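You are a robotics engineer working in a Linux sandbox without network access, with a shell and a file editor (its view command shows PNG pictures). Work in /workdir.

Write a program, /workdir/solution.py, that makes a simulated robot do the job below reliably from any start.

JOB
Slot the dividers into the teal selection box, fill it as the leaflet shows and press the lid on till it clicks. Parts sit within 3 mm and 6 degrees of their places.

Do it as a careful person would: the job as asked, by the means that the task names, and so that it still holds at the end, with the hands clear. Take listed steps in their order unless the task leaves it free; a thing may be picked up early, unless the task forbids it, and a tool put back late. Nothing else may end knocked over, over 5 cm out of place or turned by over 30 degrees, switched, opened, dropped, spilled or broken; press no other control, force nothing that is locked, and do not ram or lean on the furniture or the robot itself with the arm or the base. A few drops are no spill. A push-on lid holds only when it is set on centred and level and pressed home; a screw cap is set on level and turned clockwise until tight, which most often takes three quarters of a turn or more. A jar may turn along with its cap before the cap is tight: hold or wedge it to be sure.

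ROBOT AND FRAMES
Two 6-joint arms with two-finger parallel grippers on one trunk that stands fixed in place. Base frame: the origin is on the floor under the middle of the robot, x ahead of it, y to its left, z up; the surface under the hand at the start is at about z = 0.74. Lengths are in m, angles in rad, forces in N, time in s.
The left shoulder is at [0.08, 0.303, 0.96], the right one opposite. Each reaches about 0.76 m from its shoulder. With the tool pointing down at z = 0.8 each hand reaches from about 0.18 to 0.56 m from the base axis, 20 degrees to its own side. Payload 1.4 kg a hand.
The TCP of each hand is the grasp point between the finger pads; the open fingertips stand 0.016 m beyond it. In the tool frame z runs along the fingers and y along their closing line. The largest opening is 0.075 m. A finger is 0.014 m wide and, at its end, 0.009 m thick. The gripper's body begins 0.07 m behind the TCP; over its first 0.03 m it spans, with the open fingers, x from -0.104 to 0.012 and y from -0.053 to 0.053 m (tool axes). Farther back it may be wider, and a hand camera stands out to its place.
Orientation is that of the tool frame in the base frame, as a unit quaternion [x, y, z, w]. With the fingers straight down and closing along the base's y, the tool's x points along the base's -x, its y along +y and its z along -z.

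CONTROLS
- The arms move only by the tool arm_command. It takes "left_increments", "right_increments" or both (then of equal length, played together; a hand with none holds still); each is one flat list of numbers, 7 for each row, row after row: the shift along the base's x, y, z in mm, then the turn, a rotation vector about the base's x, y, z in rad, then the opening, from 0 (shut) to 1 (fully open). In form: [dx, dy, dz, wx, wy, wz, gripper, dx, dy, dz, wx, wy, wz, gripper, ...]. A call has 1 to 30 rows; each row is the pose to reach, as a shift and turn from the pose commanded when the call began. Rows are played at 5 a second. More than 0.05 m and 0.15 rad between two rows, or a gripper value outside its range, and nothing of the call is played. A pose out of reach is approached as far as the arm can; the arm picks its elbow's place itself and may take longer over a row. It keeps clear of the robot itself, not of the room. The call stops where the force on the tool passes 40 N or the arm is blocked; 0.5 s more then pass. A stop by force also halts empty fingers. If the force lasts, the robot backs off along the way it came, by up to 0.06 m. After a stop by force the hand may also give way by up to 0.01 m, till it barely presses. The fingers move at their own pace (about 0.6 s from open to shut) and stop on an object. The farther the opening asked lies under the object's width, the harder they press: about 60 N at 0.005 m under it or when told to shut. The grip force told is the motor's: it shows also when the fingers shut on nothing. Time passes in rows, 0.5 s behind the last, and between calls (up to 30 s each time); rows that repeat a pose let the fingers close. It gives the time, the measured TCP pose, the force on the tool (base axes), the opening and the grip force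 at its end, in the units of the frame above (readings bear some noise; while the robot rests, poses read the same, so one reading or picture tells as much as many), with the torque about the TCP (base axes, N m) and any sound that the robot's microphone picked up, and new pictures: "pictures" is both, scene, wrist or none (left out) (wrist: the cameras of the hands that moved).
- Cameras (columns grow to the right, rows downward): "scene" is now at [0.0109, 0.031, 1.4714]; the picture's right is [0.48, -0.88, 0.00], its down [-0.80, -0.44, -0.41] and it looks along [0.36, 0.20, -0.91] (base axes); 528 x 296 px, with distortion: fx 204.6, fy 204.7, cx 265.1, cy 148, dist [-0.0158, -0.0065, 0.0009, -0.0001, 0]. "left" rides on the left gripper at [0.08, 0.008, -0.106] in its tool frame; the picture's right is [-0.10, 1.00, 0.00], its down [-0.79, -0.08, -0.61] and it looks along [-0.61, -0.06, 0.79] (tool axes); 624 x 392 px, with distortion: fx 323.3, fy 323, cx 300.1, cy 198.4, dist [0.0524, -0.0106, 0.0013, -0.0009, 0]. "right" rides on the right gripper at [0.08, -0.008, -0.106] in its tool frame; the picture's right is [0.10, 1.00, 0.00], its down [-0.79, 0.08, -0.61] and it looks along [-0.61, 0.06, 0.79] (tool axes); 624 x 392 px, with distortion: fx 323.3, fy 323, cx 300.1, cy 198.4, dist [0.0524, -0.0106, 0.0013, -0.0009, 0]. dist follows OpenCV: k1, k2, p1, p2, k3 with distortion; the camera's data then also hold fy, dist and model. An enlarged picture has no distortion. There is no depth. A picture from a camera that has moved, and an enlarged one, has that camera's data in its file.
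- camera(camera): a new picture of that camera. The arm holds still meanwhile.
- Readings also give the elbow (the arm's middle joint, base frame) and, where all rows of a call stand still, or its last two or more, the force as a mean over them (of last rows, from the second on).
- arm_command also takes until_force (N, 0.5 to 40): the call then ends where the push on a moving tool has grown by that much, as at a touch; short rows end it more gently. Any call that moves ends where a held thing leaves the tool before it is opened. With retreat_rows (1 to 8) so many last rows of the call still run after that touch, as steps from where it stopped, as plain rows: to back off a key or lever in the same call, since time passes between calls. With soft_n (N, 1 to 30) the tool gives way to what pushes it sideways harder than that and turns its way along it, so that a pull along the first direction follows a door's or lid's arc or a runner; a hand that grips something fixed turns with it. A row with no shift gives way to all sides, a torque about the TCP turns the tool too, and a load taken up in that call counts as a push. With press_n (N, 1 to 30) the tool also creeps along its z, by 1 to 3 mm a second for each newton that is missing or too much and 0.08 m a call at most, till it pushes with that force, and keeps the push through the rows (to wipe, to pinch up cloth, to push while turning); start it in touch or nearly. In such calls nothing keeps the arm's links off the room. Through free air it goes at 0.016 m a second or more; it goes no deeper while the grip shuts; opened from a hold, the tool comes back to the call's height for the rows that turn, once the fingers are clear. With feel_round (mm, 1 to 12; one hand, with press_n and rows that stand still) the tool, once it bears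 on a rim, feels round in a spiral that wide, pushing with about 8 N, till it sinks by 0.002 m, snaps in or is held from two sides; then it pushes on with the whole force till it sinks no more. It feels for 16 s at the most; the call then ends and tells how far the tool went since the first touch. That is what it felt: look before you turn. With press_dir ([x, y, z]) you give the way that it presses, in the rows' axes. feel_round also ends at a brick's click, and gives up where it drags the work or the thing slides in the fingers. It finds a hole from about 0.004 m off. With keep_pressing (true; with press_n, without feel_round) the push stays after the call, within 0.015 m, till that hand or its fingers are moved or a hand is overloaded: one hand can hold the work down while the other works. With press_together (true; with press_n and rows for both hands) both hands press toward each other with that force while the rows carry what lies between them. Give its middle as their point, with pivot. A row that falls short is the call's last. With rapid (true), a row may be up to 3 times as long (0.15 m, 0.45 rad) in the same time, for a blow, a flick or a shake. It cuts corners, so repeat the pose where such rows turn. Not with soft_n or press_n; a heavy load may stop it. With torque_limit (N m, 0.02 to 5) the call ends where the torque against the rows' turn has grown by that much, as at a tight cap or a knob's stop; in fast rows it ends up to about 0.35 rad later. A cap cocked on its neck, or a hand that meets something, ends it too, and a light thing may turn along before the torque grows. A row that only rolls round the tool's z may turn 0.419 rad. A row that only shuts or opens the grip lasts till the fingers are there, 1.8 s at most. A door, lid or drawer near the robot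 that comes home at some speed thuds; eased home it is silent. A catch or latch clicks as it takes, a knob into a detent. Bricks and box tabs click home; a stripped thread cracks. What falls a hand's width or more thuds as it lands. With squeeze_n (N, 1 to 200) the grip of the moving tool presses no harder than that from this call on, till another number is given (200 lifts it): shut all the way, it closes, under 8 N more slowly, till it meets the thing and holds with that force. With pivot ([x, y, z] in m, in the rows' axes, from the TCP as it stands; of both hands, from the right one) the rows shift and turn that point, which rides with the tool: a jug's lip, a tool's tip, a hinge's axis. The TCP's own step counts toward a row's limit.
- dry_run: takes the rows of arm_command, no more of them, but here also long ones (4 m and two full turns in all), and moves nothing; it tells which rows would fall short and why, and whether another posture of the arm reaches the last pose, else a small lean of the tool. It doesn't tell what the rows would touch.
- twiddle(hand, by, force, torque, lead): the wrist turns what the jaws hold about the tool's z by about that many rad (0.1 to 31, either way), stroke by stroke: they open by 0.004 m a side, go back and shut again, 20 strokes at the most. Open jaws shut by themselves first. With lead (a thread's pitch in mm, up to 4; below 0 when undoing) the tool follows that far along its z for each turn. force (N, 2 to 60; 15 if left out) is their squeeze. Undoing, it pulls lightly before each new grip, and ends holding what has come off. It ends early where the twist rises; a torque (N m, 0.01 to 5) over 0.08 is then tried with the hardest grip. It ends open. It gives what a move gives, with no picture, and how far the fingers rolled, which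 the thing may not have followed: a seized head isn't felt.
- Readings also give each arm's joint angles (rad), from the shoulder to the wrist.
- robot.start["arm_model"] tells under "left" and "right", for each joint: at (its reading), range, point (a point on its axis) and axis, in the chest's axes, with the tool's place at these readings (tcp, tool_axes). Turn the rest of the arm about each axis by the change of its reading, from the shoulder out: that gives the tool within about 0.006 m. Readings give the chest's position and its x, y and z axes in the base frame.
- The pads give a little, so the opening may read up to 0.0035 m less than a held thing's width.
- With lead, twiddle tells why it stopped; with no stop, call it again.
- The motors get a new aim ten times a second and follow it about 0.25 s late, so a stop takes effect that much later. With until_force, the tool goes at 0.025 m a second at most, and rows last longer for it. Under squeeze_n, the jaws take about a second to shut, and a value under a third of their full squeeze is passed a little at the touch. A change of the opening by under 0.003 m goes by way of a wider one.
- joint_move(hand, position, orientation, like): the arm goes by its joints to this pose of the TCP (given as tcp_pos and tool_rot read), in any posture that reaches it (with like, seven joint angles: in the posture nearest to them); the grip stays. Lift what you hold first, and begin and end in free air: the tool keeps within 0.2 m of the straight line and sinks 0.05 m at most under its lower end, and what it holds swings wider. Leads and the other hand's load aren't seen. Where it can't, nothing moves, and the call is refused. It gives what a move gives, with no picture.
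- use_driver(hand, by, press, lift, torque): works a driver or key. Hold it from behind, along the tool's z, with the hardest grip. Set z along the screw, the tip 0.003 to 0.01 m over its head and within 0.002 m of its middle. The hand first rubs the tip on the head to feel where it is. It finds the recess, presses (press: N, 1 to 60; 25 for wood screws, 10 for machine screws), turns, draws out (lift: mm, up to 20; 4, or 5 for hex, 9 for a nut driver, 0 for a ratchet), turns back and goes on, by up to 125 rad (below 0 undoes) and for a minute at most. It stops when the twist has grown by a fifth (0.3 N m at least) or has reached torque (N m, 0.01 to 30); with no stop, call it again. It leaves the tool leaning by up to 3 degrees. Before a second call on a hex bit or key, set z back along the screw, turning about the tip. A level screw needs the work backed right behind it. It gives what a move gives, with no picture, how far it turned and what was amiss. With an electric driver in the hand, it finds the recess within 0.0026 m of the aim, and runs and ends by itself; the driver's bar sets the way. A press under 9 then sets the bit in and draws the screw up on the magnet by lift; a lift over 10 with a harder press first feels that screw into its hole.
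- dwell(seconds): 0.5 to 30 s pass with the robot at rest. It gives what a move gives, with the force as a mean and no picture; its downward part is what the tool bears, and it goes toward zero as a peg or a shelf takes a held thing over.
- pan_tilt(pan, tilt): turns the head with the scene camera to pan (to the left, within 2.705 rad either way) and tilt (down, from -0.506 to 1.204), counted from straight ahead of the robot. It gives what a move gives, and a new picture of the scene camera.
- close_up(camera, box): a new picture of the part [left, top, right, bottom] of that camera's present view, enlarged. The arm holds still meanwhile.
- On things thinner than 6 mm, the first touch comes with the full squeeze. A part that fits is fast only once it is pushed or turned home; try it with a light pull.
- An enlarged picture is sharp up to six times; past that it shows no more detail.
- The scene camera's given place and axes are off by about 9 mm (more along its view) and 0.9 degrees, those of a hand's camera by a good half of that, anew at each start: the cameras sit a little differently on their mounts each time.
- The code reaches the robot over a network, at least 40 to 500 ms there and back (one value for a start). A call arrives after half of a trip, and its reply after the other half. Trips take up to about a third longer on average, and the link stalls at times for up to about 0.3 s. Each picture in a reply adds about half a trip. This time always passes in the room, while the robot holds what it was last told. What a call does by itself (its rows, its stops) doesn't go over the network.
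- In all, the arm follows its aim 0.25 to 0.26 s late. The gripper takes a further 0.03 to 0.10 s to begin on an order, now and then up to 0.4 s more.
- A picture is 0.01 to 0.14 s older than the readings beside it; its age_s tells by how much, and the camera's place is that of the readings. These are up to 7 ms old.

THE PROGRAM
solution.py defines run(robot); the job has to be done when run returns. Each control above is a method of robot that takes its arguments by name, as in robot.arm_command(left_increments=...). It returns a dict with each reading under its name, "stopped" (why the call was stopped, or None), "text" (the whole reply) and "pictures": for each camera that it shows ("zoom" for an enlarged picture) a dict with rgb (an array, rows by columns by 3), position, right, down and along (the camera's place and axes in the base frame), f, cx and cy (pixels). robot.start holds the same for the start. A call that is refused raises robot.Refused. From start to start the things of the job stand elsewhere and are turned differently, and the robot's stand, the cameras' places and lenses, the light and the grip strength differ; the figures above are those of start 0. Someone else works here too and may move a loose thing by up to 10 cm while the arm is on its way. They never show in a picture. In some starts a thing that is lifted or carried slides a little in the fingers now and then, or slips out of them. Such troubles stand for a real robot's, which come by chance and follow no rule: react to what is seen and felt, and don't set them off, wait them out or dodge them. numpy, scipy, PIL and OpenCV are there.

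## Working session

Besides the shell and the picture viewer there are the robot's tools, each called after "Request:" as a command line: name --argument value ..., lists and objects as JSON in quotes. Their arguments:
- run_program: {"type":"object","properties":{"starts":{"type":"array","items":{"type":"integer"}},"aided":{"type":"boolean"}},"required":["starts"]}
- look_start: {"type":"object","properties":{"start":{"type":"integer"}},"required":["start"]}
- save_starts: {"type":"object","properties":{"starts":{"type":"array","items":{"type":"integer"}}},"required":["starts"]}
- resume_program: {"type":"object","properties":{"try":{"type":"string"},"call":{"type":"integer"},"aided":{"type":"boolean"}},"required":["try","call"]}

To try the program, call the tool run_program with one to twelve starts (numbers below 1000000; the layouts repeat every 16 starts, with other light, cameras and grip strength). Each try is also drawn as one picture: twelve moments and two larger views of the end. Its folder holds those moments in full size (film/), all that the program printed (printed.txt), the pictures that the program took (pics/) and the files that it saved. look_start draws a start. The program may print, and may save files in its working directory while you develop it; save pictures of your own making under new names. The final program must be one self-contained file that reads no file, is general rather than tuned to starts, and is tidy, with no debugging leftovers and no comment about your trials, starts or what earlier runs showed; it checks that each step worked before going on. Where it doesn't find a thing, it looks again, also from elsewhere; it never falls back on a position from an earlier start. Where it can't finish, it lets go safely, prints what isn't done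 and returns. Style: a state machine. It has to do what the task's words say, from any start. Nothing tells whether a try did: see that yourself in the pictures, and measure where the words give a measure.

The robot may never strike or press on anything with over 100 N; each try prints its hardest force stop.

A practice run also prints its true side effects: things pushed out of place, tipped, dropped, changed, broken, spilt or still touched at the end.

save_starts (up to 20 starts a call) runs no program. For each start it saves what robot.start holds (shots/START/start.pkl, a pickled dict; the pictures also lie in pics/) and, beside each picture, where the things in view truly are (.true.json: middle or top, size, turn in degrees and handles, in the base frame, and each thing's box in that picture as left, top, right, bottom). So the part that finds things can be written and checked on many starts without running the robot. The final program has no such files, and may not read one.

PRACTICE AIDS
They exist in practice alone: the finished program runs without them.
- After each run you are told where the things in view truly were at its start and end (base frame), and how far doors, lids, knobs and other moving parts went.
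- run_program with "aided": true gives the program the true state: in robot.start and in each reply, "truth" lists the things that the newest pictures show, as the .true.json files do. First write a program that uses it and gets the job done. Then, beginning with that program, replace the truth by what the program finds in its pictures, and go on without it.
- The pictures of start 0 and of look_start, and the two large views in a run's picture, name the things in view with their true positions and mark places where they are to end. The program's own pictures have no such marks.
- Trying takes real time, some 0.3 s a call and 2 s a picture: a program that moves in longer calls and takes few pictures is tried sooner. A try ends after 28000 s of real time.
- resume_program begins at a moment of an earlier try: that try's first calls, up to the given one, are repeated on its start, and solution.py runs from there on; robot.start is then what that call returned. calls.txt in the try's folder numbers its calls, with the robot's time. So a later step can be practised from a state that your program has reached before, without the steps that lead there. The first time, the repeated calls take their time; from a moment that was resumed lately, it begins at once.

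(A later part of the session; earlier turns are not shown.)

```bash
cd /workdir; cat w/vis0.py; cat w/box0.py; cat w/t3.py
```

```text
from base0 import *
from scipy.ndimage import map_coordinates
def inv(T): return T_of(T[:3,:3].T,-T[:3,:3].T@T[:3,3])
def app(T,P): return np.asarray(P)@T[:3,:3].T+T[:3,3]
def expT(x): return T_of(rv(x[3:6]),x[:3])
def logT(T): return np.r_[T[:3,3],logR(T[:3,:3])]
class View:
    def __init__(s,p):
        s.rgb=np.asarray(p['rgb'],np.float32); s.h,s.w=s.rgb.shape[:2]
        s.T=T_of(Rot.from_matrix(np.array([p['right'],p['down'],p['along']]).T).as_matrix(),p['position'])
        s.f=np.array([p['f'],p.get('fy',p['f'])]); s.c=np.array([p['cx'],p['cy']]); s.dist=np.array(p.get('dist',np.zeros(5)),float)
        s.teal=s.rgb[...,1:].mean(2)-s.rgb[...,0]; s.grey=s.rgb.mean(2)
    def px(s,C):
        C=np.asarray(C,float); z=np.maximum(C[...,2],1e-3); x=np.clip(C[...,0]/z,-1.8,1.8); y=np.clip(C[...,1]/z,-1.8,1.8); k1,k2,p1,p2,k3=s.dist
        r2=x*x+y*y; k=1+r2*(k1+r2*(k2+r2*k3))
        return np.stack([x*k+2*p1*x*y+p2*(r2+2*x*x),y*k+p1*(r2+2*y*y)+2*p2*x*y],-1)*s.f+s.c
    def ray(s,uv):
        uv=np.asarray(uv,float); K=np.array([[s.f[0],0,s.c[0]],[0,s.f[1],s.c[1]],[0,0,1]])
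        x=cv2.undistortPoints(uv.reshape(-1,1,2),K,s.dist).reshape(uv.shape)
        return np.concatenate([x,np.ones(uv.shape[:-1]+(1,))],-1)
    def at(s,img,uv):
        return map_coordinates(img,[uv[...,1],uv[...,0]],order=1,mode='nearest')
def load(run):
    st,L=pickle.load(open(f'/workdir/runs/{run}/log.pkl','rb')); out=[]
    for tag,r in L:
        c,p=list(r['pictures'].items())[0]; out.append((tag,c,View(p),r))
    return st,out
from vis0 import *
from scipy.ndimage import gaussian_filter1d
G=dict(a=0.0795,r=0.0015,z=0.7835,b=0.0771,zf=0.7505)
SIDES=np.array([[1,0,0],[0,1,0],[-1,0,0],[0,-1,0]],float); Z=np.array([0,0,1.])
def finger_mask(v,c):
    m=np.zeros((v.h,v.w),np.uint8)
    dark=((v.teal<8)&(v.grey<125)).astype(np.uint8)
    poly=[(40,392),(25,340),(100,255),(195,135),(240,135),(235,310),(375,310),(372,145),(410,145),(490,250),(570,340),(560,392)]
    if c=='left': poly=[(600-x+8,y) for x,y in poly]
    cv2.fillPoly(m,[np.array(poly,np.int32)],1)
    return m.astype(np.float32)
def box_marks(eye,G=G):
    out=[]
    for i,n in enumerate(SIDES):
        t=np.cross(Z,n); s=np.linspace(-0.072,0.072,37)[:,None]
        c=n*G['a']+Z*G['z']; d=c-eye; d-=t*(d@t); d/=np.linalg.norm(d)
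        o=np.cross(d,t); o*=np.sign(o@n)
        out_=eye@n-G['a']
        if out_<-0.004: out.append(('teal',c+o*G['r']+s*t,t,o,i))
        elif out_>0.004: out.append(('near',c-o*G['r']+s*t,t,-o,i))
        if out_<-0.02:
            s=s[np.abs(np.abs(s[:,0])-0.026)>0.009]
            P=n*G['b']+Z*G['zf']+s*t
            k=(G['z']-P[:,2])/(eye[2]-P[:,2]); Q=P+(eye-P)*k[:,None]
            P=P[np.abs(Q[:,:2]).max(1)<0.0765]
            if len(P): out.append(('ridge',P,t,n,i))
    return out
def measure(v,Tco,marks,mask,reach):
    res=[]
    for kind,P,t,o,i in marks:
        uv=v.px(app(Tco,P)); tt=v.px(app(Tco,P+t*1e-3))-uv; tt/=np.linalg.norm(tt,axis=1)[:,None]
        nn=np.c_[tt[:,1],-tt[:,0]]; nn*=np.sign(np.sum(nn*(v.px(app(Tco,P+o*1e-3))-uv),1))[:,None]
        s=np.arange(-reach-4,reach+4.1,0.5)
        g=uv[:,None,None]+s[None,:,None,None]*nn[:,None,None]+np.arange(-2,3)[None,None,:,None]*tt[:,None,None]
        if kind=='teal': resp=-gaussian_filter1d(v.at(v.teal,g).mean(2),1.6,axis=1,order=1)*2; thr=2.5
        elif kind=='near': resp=-gaussian_filter1d(v.at(v.rgb[...,1],g).mean(2),1.6,axis=1,order=1)*2; thr=2.5
        else: resp=-gaussian_filter1d(v.at(v.rgb[...,0],g).mean(2),2.4,axis=1,order=2)*4; thr=0.8
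        resp[:,:8]=0; resp[:,-8:]=0
        k=np.clip(resp.argmax(1),1,len(s)-2); j=np.arange(len(P)); a,b,c=resp[j,k-1],resp[j,k],resp[j,k+1]
        off=s[k]+0.25*(a-c)/np.minimum(a-2*b+c,-1e-6)
        hit=uv+off[:,None]*nn
        ok=(b>thr)&(k>8)&(k<len(s)-9)&(v.at(mask,hit)<0.1)&(hit[:,0]>4)&(hit[:,0]<v.w-5)&(hit[:,1]>4)&(hit[:,1]<v.h-5)
        res+= [(kind,P[m],hit[m],nn[m],i) for m in np.nonzero(ok)[0]]
    return res
def solve(v,Tco,res,T0,sig,scale):
    P=np.array([r[1] for r in res]); hit=np.array([r[2] for r in res]); nn=np.array([r[3] for r in res])
    for it in range(6):
        f=lambda T: np.sum((v.px(app(T,P))-hit)*nn,1)
        e=f(Tco); J=np.array([(f(Tco@expT(np.eye(6)[i]*1e-5))-e)/1e-5 for i in range(6)]).T
        w=1/(1+(e/scale)**2)/scale**2
        H=J.T@(J*w[:,None])+np.diag(1/sig**2); g=J.T@(w*e)+logT(inv(T0)@Tco)/sig**2
        Tco=Tco@expT(-np.linalg.solve(H,g))
    return Tco,f(Tco),np.linalg.inv(H)
def coarse(v,Tco,mask,G=G):
    C=np.array([[x*0.081,y*0.081,z] for x in(-1,1) for y in (-1,1) for z in (0.755,0.785)])
    E=np.concatenate([C[i]+(C[j]-C[i])*np.linspace(0,1,9)[:,None] for i in range(8) for j in range(i)])
    S=4; pad=16; m=np.zeros((v.h//S+2*pad,v.w//S+2*pad),np.float32)
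    cv2.fillConvexPoly(m,cv2.convexHull(np.round(v.px(app(Tco,E))/S+pad).astype(np.int32)),1)
    t=cv2.resize((np.where(v.teal>10,1.,-1.)*(1-mask)).astype(np.float32),(v.w//S,v.h//S),interpolation=cv2.INTER_AREA)
    sc=cv2.matchTemplate(m,t,cv2.TM_CCORR); y,x=np.unravel_index(sc.argmax(),sc.shape)
    du,dv=(pad-x)*S,(pad-y)*S
    return T_of(rv([-dv/v.f[1],du/v.f[0],0]),[0,0,0])@Tco
def fit_box(v,c,Tco,G=G,first=True):
    mask=finger_mask(v,c); O=T_of(np.eye(3),[0,0,0.78])
    if first: Tco=coarse(v,Tco,mask)
    T0=Tco@O; sig=np.array([0.02]*3+[0.1]*3)
    for reach,scale in (((22,6),(12,3),(6,1.5)) if first else ())+((4,0.7),(3,0.5)):
        marks=box_marks(inv(Tco)[:3,3],G)
        if reach>8: marks=[m for m in marks if m[0]=='teal']
        res=measure(v,Tco,marks,mask,reach)
        r2=[(r[0],r[1]-O[:3,3],*r[2:]) for r in res]
        T,e,cov=solve(v,Tco@O,r2,T0,sig,scale); Tco=T@inv(O)
    return Tco,res,e,cov
def draw(v,res,e,k=2):
    im=cv2.resize(v.rgb[...,::-1].astype(np.uint8),None,fx=k,fy=k,interpolation=cv2.INTER_CUBIC)
    for r,x in zip(res,e): cv2.circle(im,tuple(np.round((r[2]+0.5)*k-0.5).astype(int).tolist()),2,(0,255,0) if abs(x)<0.7 else (0,0,255),-1)
    return im
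BOX={1:(0.39,-0.015),2:(0.34,0.035),8:(0.29,-0.015)}
if __name__=='__main__':
    from mont import mont
    D={}; ims=[]
    for s in BOX:
        st,L=load(f'010_start{s}'); Tb=T_of(np.eye(3),[*BOX[s],0])
        for i,(tag,c,v,r) in enumerate(L):
            if tag!='box': continue
            Tco,res,e,cov=fit_box(v,c,inv(v.T)@Tb); D[s,i]=(Tco,res,e,cov)
            Tc=Tb@inv(Tco); Tt=read_T(r,c); err=(Tc@inv(v.T)@Tt)
            if s==1: print(s,i,c,len(res),'rms %.2f'%np.median(np.abs(e)),'dp',np.round((err[:3,3]-Tt[:3,3])*1000,1),'dr',np.round(np.degrees(logR(err[:3,:3]@Tt[:3,:3].T)),1),'q',np.round(read_q(r,c),2),'sd',np.round(np.sqrt(np.diag(cov))*1000,1))
            if i%13==1: ims.append(draw(v,res,e,1))
    mont(ims[:9],'a.png',3,1); pickle.dump(D,open('D.pkl','wb'))
from box0 import *
D=pickle.load(open('D2.pkl','rb')); LL={s:load(f'010_start{s}') for s in BOX}
np.set_printoptions(precision=1,linewidth=220)
for k in D:
    t,c,v,r=LL[k[0]][1][k[1]]; D[k]=fit_box(v,c,D[k][0],first=False)
pickle.dump(D,open('D3.pkl','wb'))
def grav(K,q):
    T,J=K.fk(q,True); return J[2]
for s in BOX:
    st,L=LL[s]; Tb=T_of(np.eye(3),[*BOX[s],0])
    for h in('right','left'):
        K=Kin(st,h); ks=[k for k in D if k[0]==s and L[k[1]][1]==h]; dat=[]
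        M=np.mean([logT(inv(read_T(L[k[1]][3],h))@L[k[1]][2].T) for k in ks],0); M=expT(M)
        for k in ks:
            r=L[k[1]][3]; Tt=L[k[1]][2].T@inv(M); q=K.ik(Tt,read_q(r,h)); prev=read_q(L[k[1]-1][3],h)
            dat.append((q,Tb@inv(D[k][0]),np.linalg.cholesky(np.linalg.inv(D[k][3]*4+np.diag([2e-4]*3+[2e-3]*3)**2)).T,np.sign(q-prev),grav(K,q)))
        O=T_of(np.eye(3),[*BOX[s],0.78])
        def model(x,q,sg,g):
            return O@expT(x[12:18])@inv(O)@K.fk(q+x[:6]+x[18:24]*g+x[24:30]*sg+x[30:36]*(q-dat[5][0]))@expT(x[6:12])@M
        def errs(x): return np.array([logT(inv(O)@model(x,q,sg,g)@inv(Tc)@O) for q,Tc,W,sg,g in dat])
        A=[.05]*6+[.005]*3+[.01]*3; B=[.005]*3+[.05]*3; N=[0]*6
        for name,sig in (('off+cam',A+N*4),('+base',A+B+N*3),('+grav',A+N+[.1]*6+N*2),('+lash',A+N*2+[.01]*6+N),('base+lash',A+B+N+[.01]*6+N),('all',A+B+[.1]*6+[.01]*6+[.02]*6)):
            sig=np.array(sig); act=sig>1e-5; y=np.zeros(act.sum())
            def full(y): x=np.zeros(36); x[act]=y*sig[act]; return x
            F=lambda y: np.concatenate([d[2]@e for d,e in zip(dat,errs(full(y)))])
            for it in range(3):
                e=F(y); J=np.array([(F(y+d*1e-4)-e)/1e-4 for d in np.eye(len(y))]).T; w=1/(1+(e/3)**2) if it else np.ones(len(e))
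                y-=np.linalg.solve(J.T@(J*w[:,None])+np.eye(len(y)),J.T@(w*e)+y)
            x=full(y); e=errs(x)
            print(s,h,name.ljust(9),'cost %5.0f'%np.sum(F(y)**2),'rms',e.std(0)*1000, '' if name not in('base+lash','off+cam') else x[act]*1000)
```

```bash
cd /workdir; cat w/t5.py; cat w/mont.py; cat solution.py | tail -30; ls shots/1 shots/1/pics; cat shots/1/pics/000_scene.true.json | head -c 3000
```

```text
from box0 import *
from mont import mont
from scipy.optimize import least_squares
np.set_printoptions(precision=2,linewidth=200)
data=[]; cams=[]
for s in BOX:
    st,L=load(f'010_start{s}')
    for h in('left','right'):
        M=expT(np.mean([logT(inv(read_T(r,h))@v.T) for t,c,v,r in L if c==h],0)); cams.append(M)
        if s==1: print(h,repr(np.round(logT(M),4).tolist()),M)
        for t,c,v,r in L:
            if t=='finger' and c==h: data.append([len(cams)-1,v,r[h+'_grip_width']])
        for t,c,v,r in [x for x in L if x[1]==h][2:12:5]: data.append([len(cams)-1,v,0.075])
ZO=np.array([14,8,2,-2,-6,-14,-24,-36.]); ZI=np.array([15,8,0,-10,-20,-30,-40.])
yo=np.interp(-ZO,[-16,2,36],[2.2,7,24]); xi=-6-(16-ZI)*1.07; yi=(16-ZI)*0.03
x=np.r_[yo,xi,yi,1.0,np.zeros(36),np.zeros(len(data))]; x0=x.copy()
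sig=np.r_[[5]*8,[5]*7,[2]*7,1,np.tile([4,4,4,9,9,9],6),[0.25]*len(data)]; sig[8]=0.5
def marks(x,w):
    yo,xi,yi,yt=x[:8],x[8:15],x[15:22],x[22]; out=[]
    for sg in(-1,1):
        z=np.linspace(13,-35,25); P=np.c_[np.full(25,6.),sg*(w/2+np.interp(-z,-ZO,yo)),z]; out.append((P,np.gradient(P,axis=0),np.tile([0,sg,0],(25,1))))
        z=np.linspace(13,-39,18); P=np.c_[np.interp(-z,-ZI,xi),sg*(w/2+np.interp(-z,-ZI,yi)),z]; out.append((P,np.gradient(P,axis=0),np.tile([0,-sg,0],(18,1))))
        out.append((np.array([[6,sg*(w/2+yt),16.]]*4),np.array([[0,1,0.]]*4),np.array([[0,0,1.]]*4)))
    return [np.concatenate(a)/1000 for a in zip(*out)]
def proj(x,i):
    ci,v,w=data[i]; T=inv(cams[ci]@expT(x[23+6*ci:29+6*ci]/1000)); P,t,o=marks(x,w*1000+x[59+i]); return v,T,P,t,o
# start from the tips
for ci in range(6):
    i=[k for k,d in enumerate(data) if d[0]==ci][4]; best=None
    v=data[i][1]; gx=cv2.Sobel(cv2.GaussianBlur(v.grey,(0,0),2),cv2.CV_32F,1,0)
    for dx in np.arange(-9,9.1,1):
      for dy in np.arange(-9,9.1,1):
        for dz in np.arange(-10,10.1,2):
            T=inv(cams[ci]@expT(np.r_[dx,dy,dz,0,0,0]/1000))
            if best is None: P,t,o=marks(x,75)
            sc=np.sum(np.clip(v.at(gx,v.px(app(T,P)))*np.sign(o[:,1]),-20,60))
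            if best is None or sc>best[0]: best=(sc,dx,dy,dz)
    x[23+6*ci:26+6*ci]=best[1:]
for reach in (10,6,4,3,2):
    obs=[]
    for i in range(len(data)):
        v,T,P,t,o=proj(x,i); uv=v.px(app(T,P)); tt=v.px(app(T,P+t*0.1))-uv; tt/=np.linalg.norm(tt,axis=1)[:,None]
        nn=np.c_[tt[:,1],-tt[:,0]]; nn*=np.sign(np.sum(nn*(v.px(app(T,P+o))-uv),1))[:,None]
        s=np.arange(-reach-4,reach+4.1,0.5); g=uv[:,None]+s[None,:,None]*nn[:,None]
        resp=np.linalg.norm([gaussian_filter1d(v.at(v.rgb[...,c],g),1.4,axis=1,order=1)*2 for c in range(3)],axis=0); resp[:,:8]=0; resp[:,-8:]=0
        k=np.clip(resp.argmax(1),1,len(s)-2); j=np.arange(len(P)); a,b,c=resp[j,k-1],resp[j,k],resp[j,k+1]
        hit=uv+(s[k]+0.25*(a-c)/np.minimum(a-2*b+c,-1e-6))[:,None]*nn; ok=(b>14)&(k>8)&(k<len(s)-9)&(uv[:,1]<310)
        eye=inv(T)[:3,3]; inner=(o[:,1]*P[:,1]<0); ok&=~inner|((np.abs(P[:,1])-np.sign(P[:,1])*eye[1]>0.012)&(data[i][2]>0.03))
        obs.append((hit,nn,ok))
    def F(x):
        e=[]
        for i,(hit,nn,ok) in enumerate(obs):
            v,T,P,t,o=proj(x,i); e.append(np.sum((v.px(app(T,P))-hit)*nn,1)[ok])
        return np.concatenate(e)
    for it in range(3):
        e=F(x); J=np.array([(F(x+d*1e-2)-e)/1e-2 for d in np.eye(len(x))]).T; sc=max(reach/5,0.4); w=1/(1+(e/sc)**2)/sc**2/4
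        x-=np.linalg.solve(J.T@(J*w[:,None])+np.diag(1/sig**2),J.T@(w*e)+(x-x0)/sig**2)
    print(reach,len(e),np.median(np.abs(F(x))))
print('yo',x[:8]);print('xi',x[8:15]);print('yi',x[15:22],x[22]);print(x[23:59].reshape(6,6));print(x[59:].reshape(6,-1))
ims=[]
for i in (1,4,5,15,25,40):
    v,T,P,t,o=proj(x,i); im=v.rgb[...,::-1].astype(np.uint8).copy()
    for p,ok in zip(v.px(app(T,P)),obs[i][2]): cv2.circle(im,tuple(np.round(p).astype(int).tolist()),1,(0,255,0) if ok else (0,0,255),-1)
    ims.append(im[120:340])
mont(ims,'a.png',3,1)
pickle.dump([cams[c]@expT(x[23+6*c:29+6*c]/1000) for c in range(6)],open('cams.pkl','wb'))
import cv2,sys,numpy as np
def mont(fs,out,cols=2,scale=1.0,label=True):
    ims=[cv2.imread(f) if isinstance(f,str) else f for f in fs]
    H=max(i.shape[0] for i in ims); W=max(i.shape[1] for i in ims)
    t=[]
    for f,i in zip(fs,ims):
        c=np.zeros((H,W,3),np.uint8); c[:i.shape[0],:i.shape[1]]=i
        if label and isinstance(f,str): cv2.putText(c,f.split('/')[-1][:-4],(3,14),0,0.5,(0,0,255),1)
        t.append(c)
    while len(t)%cols: t.append(np.zeros((H,W,3),np.uint8))
    m=np.vstack([np.hstack(t[r:r+cols]) for r in range(0,len(t),cols)])
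    if scale!=1: m=cv2.resize(m,None,fx=scale,fy=scale,interpolation=cv2.INTER_CUBIC if scale>1 else cv2.INTER_AREA)
    cv2.imwrite(out,m)
if __name__=='__main__':
    mont(sys.argv[4:],sys.argv[1],int(sys.argv[2]),float(sys.argv[3]))
            d=np.array([8.5,26,20,24,20,14])*1e-3
            qs+=[qt+d*(-1)**k*(1.7-0.9*k/6) for k in range(6) for _ in range(2)]+[qt]
            kw['rapid']=True
        r=s.cmd(h,qs+[qt],**kw)
        M=s.T(h); s.quiet or print('go',h,np.round(p,3),'err',np.round((M[:3,3]-p)*1000,1),np.round(np.degrees(logR(M[:3,:3]@R.T)),1),'q',np.round(qt,2))
        return r
    def pic(s,c,tag=''):
        r=s.r.camera(camera=c); s.log.append((tag,dict(s.last,**r))); return r['pictures'][c]
    def zoom(s,c,box,tag=''):
        r=s.r.close_up(camera=c,box=[int(b) for b in box]); s.log.append((tag,dict(s.last,**r))); return r['pictures']['zoom']
    def zoom_at(s,c,u,v,k,tag=''):
        W,H=(528,296) if c=='scene' else (624,392)
        w,h=W/k/2,H/k/2; u=np.clip(u,w,W-w); v=np.clip(v,h,H-h)
        return s.zoom(c,[round(u-w),round(v-h),round(u+w),round(v+h)],tag)
    def save(s): pickle.dump((s.r.start,s.log),open('log.pkl','wb'))
def look(eye_dir,target,dist,roll=0):
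    a=np.array(eye_dir,float); a/=np.linalg.norm(a)
def run(robot):
    x=Dev(robot); x.quiet=False
    x.go('right',[0.36,-0.10,0.93],down(0),g=0.53)
    x.go('left',[0.36,0.13,0.94],down(-90)@rv([0,np.radians(-40),0]).T if False else down(-90,-42),fine=True)
    def shots():
        p=x.pic('left'); u,v=px(p,x.T('right')[:3,3]+[0,0,0.02]); x.zoom_at('left',u,v,2.5); u,v=px(p,x.T('right')[:3,3]); x.zoom_at('left',u,v,5)
    x.go('right',[0.36,-0.08,0.85],down(0),fine=True)
    shots()
    x.go('right',[0.36,-0.08,0.85],down(90),fine=True)
    shots()
    x.go('right',[0.36,-0.08,0.85],down(90),fine=True,g=0.0)
    shots()
    x.save()
shots/1:
pics
start.pkl

shots/1/pics:
000_left.json
000_left.png
000_left.true.json
000_right.json
000_right.png
000_right.true.json
000_scene.json
000_scene.png
000_scene.true.json
{"time_s": 0.0, "things": [{"name": "cream divider", "centre": [0.285, -0.28, 0.759], "size": [0.155, 0.003, 0.022], "yaw": -89.0, "tilt": 0, "foot_top_z": [0.748, 0.77], "box": [336, 239, 390, 244]}, {"name": "cream divider", "centre": [0.318, -0.279, 0.759], "size": [0.155, 0.003, 0.022], "yaw": -89.0, "tilt": 0, "foot_top_z": [0.748, 0.77], "box": [334, 228, 388, 233]}, {"name": "cream divider", "centre": [0.351, -0.279, 0.759], "size": [0.155, 0.003, 0.022], "yaw": -89.0, "tilt": 180, "foot_top_z": [0.748, 0.77], "box": [333, 217, 384, 223]}, {"name": "cream divider", "centre": [0.384, -0.278, 0.759], "size": [0.155, 0.003, 0.022], "yaw": -89.0, "tilt": 180, "foot_top_z": [0.748, 0.77], "box": [339, 208, 382, 213]}, {"name": "raspberry brownie", "centre": [0.369, 0.183, 0.759], "size": [0.04, 0.04, 0.03], "yaw": -102.0, "tilt": 0, "foot_top_z": [0.744, 0.774], "box": [204, 198, 221, 216]}, {"name": "toffee brownie", "centre": [0.407, 0.32, 0.759], "size":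 [0.04, 0.04, 0.03], "yaw": -109.0, "tilt": 0, "foot_top_z": [0.744, 0.774], "box": [164, 185, 183, 203]}, {"name": "toffee brownie", "centre": [0.474, 0.29, 0.759], "size": [0.04, 0.04, 0.03], "yaw": -138.0, "tilt": 0, "foot_top_z": [0.744, 0.774], "box": [180, 168, 197, 186]}, {"name": "toffee brownie", "centre": [0.553, 0.28, 0.759], "size": [0.04, 0.04, 0.03], "yaw": -107.0, "tilt": 0, "foot_top_z": [0.744, 0.774], "box": [188, 151, 204, 166]}, {"name": "toffee brownie", "centre": [0.535, 0.212, 0.759], "size": [0.04, 0.04, 0.03], "yaw": -102.0, "tilt": 0, "foot_top_z": [0.744, 0.774], "box": [206, 157, 221, 171]}, {"name": "pistachio blondie", "centre": [0.388, 0.252, 0.759], "size": [0.04, 0.04, 0.03], "yaw": -109.0, "tilt": 0, "foot_top_z": [0.744, 0.774], "box": [183, 191, 202, 209]}, {"name": "pistachio blondie", "centre": [0.461, 0.232, 0.759], "size": [0.04, 0.04, 0.03], "yaw": -104.0, "tilt": 0, "foot_top_z": [0.744, 0.774], "box": [195, 173, 212, 189]}, {"name": "pistachio blondie", "centre": [0.443, 0.163, 0.759], "size": [0.04, 0.04, 0.03], "yaw": -107.0, "tilt": 0, "foot_top_z": [0.744, 0.774], "box": [214, 178, 231, 195]}, {"name": "pistachio blondie", "centre": [0.516, 0.143, 0.759], "size": [0.04, 0.04, 0.03], "yaw": -102.0, "tilt": 0, "foot_top_z": [0.744, 0.774], "box": [224, 162, 239, 177]}, {"name": "clear lid", "centre": [0.52, -0.245, 0.756], "size": [0.169, 0.169, 0.033], "yaw": -165.0, "tilt": 0, "foot_top_z": [0.74, 0.773], "box": [317, 153, 372, 199]}, {"name": "pink tip cover", "centre": [0.346, 0.51, 0.761], "size": [0.025, 0.025, 0.033], "yaw": -90.0, "tilt": 0, "foot_top_z": [0.744, 0.777], "box": [105, 202, 117, 213]}, {"name": "teal selection box", "centre": [0.39, -0.015, 0.765], "size": [0.162, 0.162, 0.039], "yaw": -90.0, "tilt": 0,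 "foot_top_z": [0.746, 0.785], "box": [246, 177, 301, 231]}]}
```

View /workdir/start0/pics/000_scene.png

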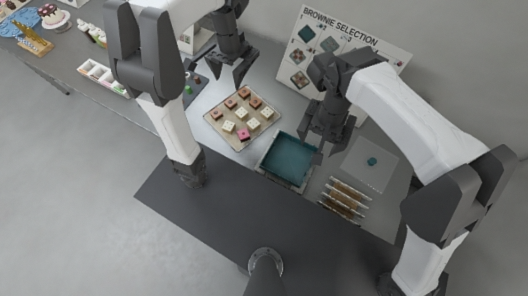

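```bash
cd /workdir; for r in runs/004_start1 runs/008_start1 runs/011_start0 runs/001_start0 runs/003_start14; do echo $r; ls $r/pics | grep png | tr '\n' ' '; echo; done; python3 w/mont.py w/a.png 3 0.8 $(ls runs/008_start1/pics/*.png | head -15 | tail -12)
```

```text
runs/004_start1
000_left.png 000_right.png 000_scene.png 003_right.png 004_zoom.png 005_zoom.png 006_zoom.png 007_zoom.png 011_right.png 012_zoom.png 013_zoom.png 014_zoom.png 015_zoom.png 018_right.png 019_zoom.png 020_zoom.png 021_zoom.png 023_zoom.png 026_right.png 027_zoom.png 028_zoom.png 029_zoom.png 030_zoom.png 
runs/008_start1
000_left.png 000_right.png 000_scene.png 002_right.png 003_zoom.png 005_zoom.png 006_zoom.png 007_zoom.png 009_right.png 011_zoom.png 012_zoom.png 013_zoom.png 014_zoom.png 018_right.png 019_zoom.png 020_zoom.png 021_zoom.png 022_zoom.png 026_right.png 027_zoom.png 028_zoom.png 029_zoom.png 030_zoom.png 
runs/011_start0
000_left.png 000_right.png 000_scene.png 005_left.png 006_zoom.png 007_zoom.png 010_left.png 011_zoom.png 012_zoom.png 014_left.png 015_zoom.png 016_zoom.png 
runs/001_start0
000_left.png 000_right.png 000_scene.png 
runs/003_start14
000_left.png 000_right.png 000_scene.png 001_scene.png 002_zoom.png 003_zoom.png 004_zoom.png 005_zoom.png 006_zoom.png 
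```

View /workdir/w/a.png

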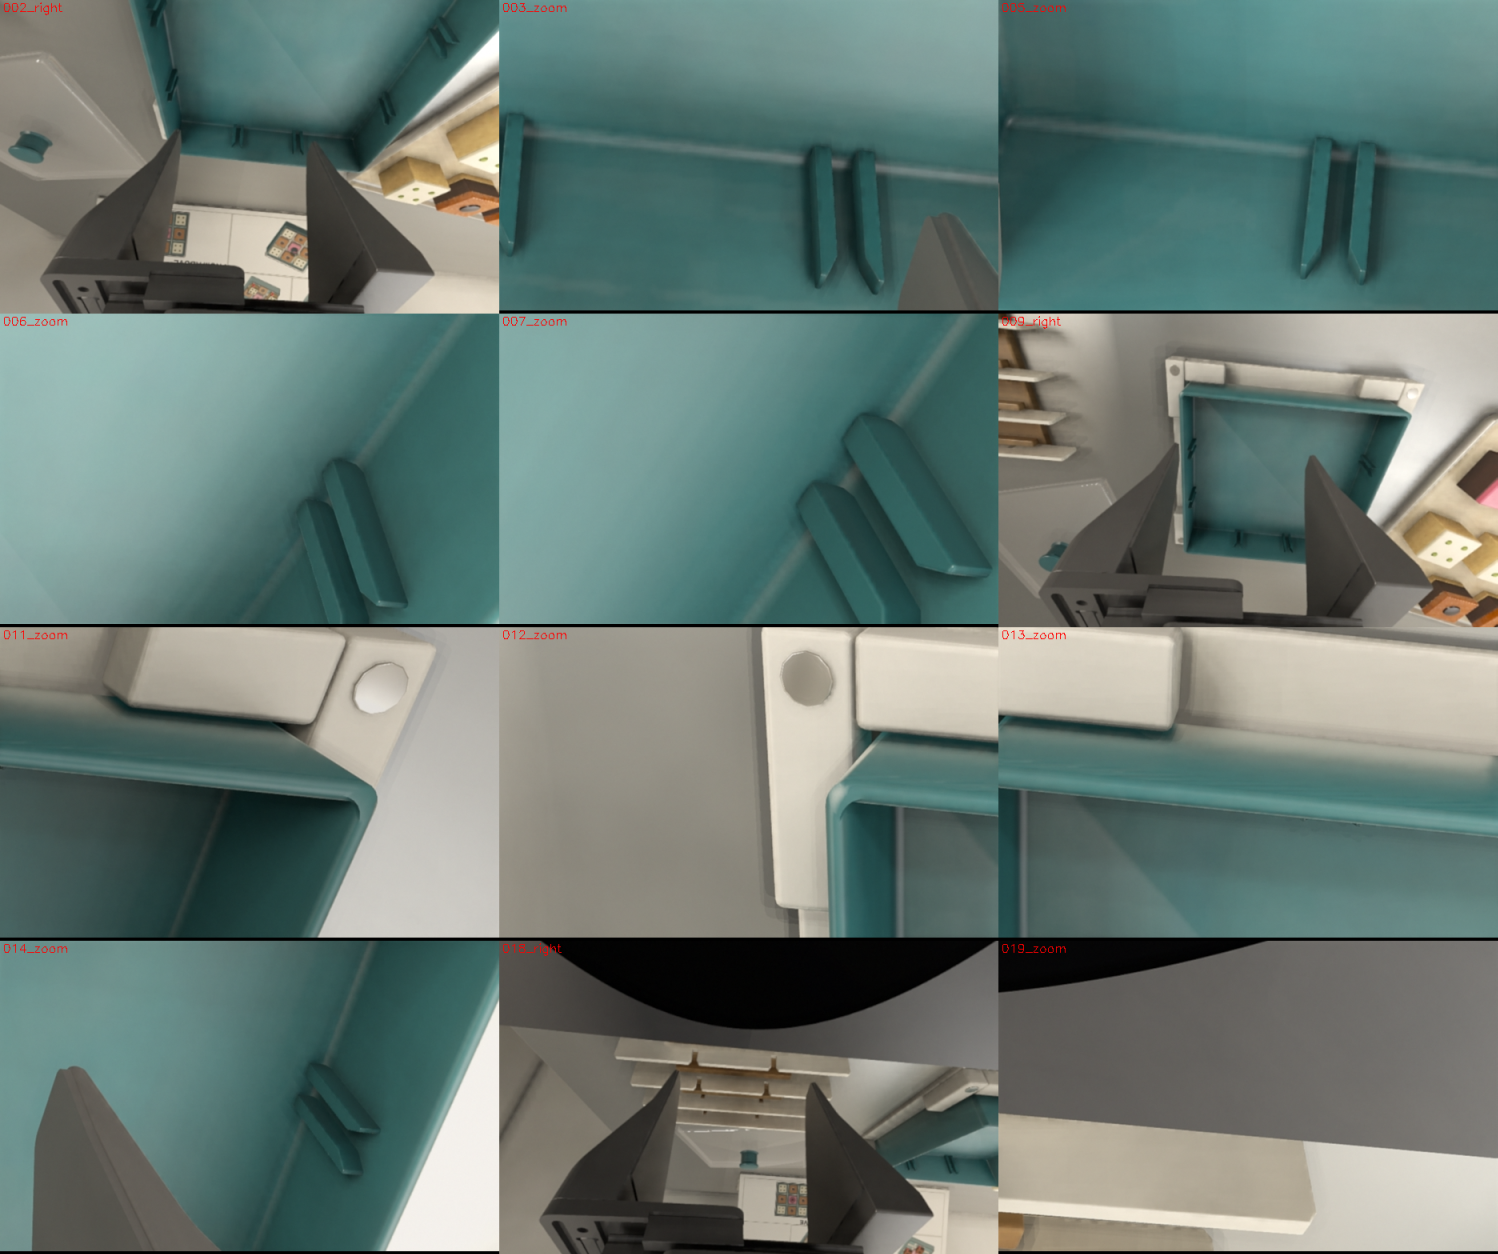

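```bash
cd /workdir; python3 w/mont.py w/a.png 3 0.8 runs/004_start1/pics/{003_right,004_zoom,011_right,012_zoom,018_right,019_zoom,026_right,027_zoom,028_zoom}.png runs/003_start14/pics/{001_scene,002_zoom,003_zoom,004_zoom,005_zoom,006_zoom}.png
```

```text
(no output)
```

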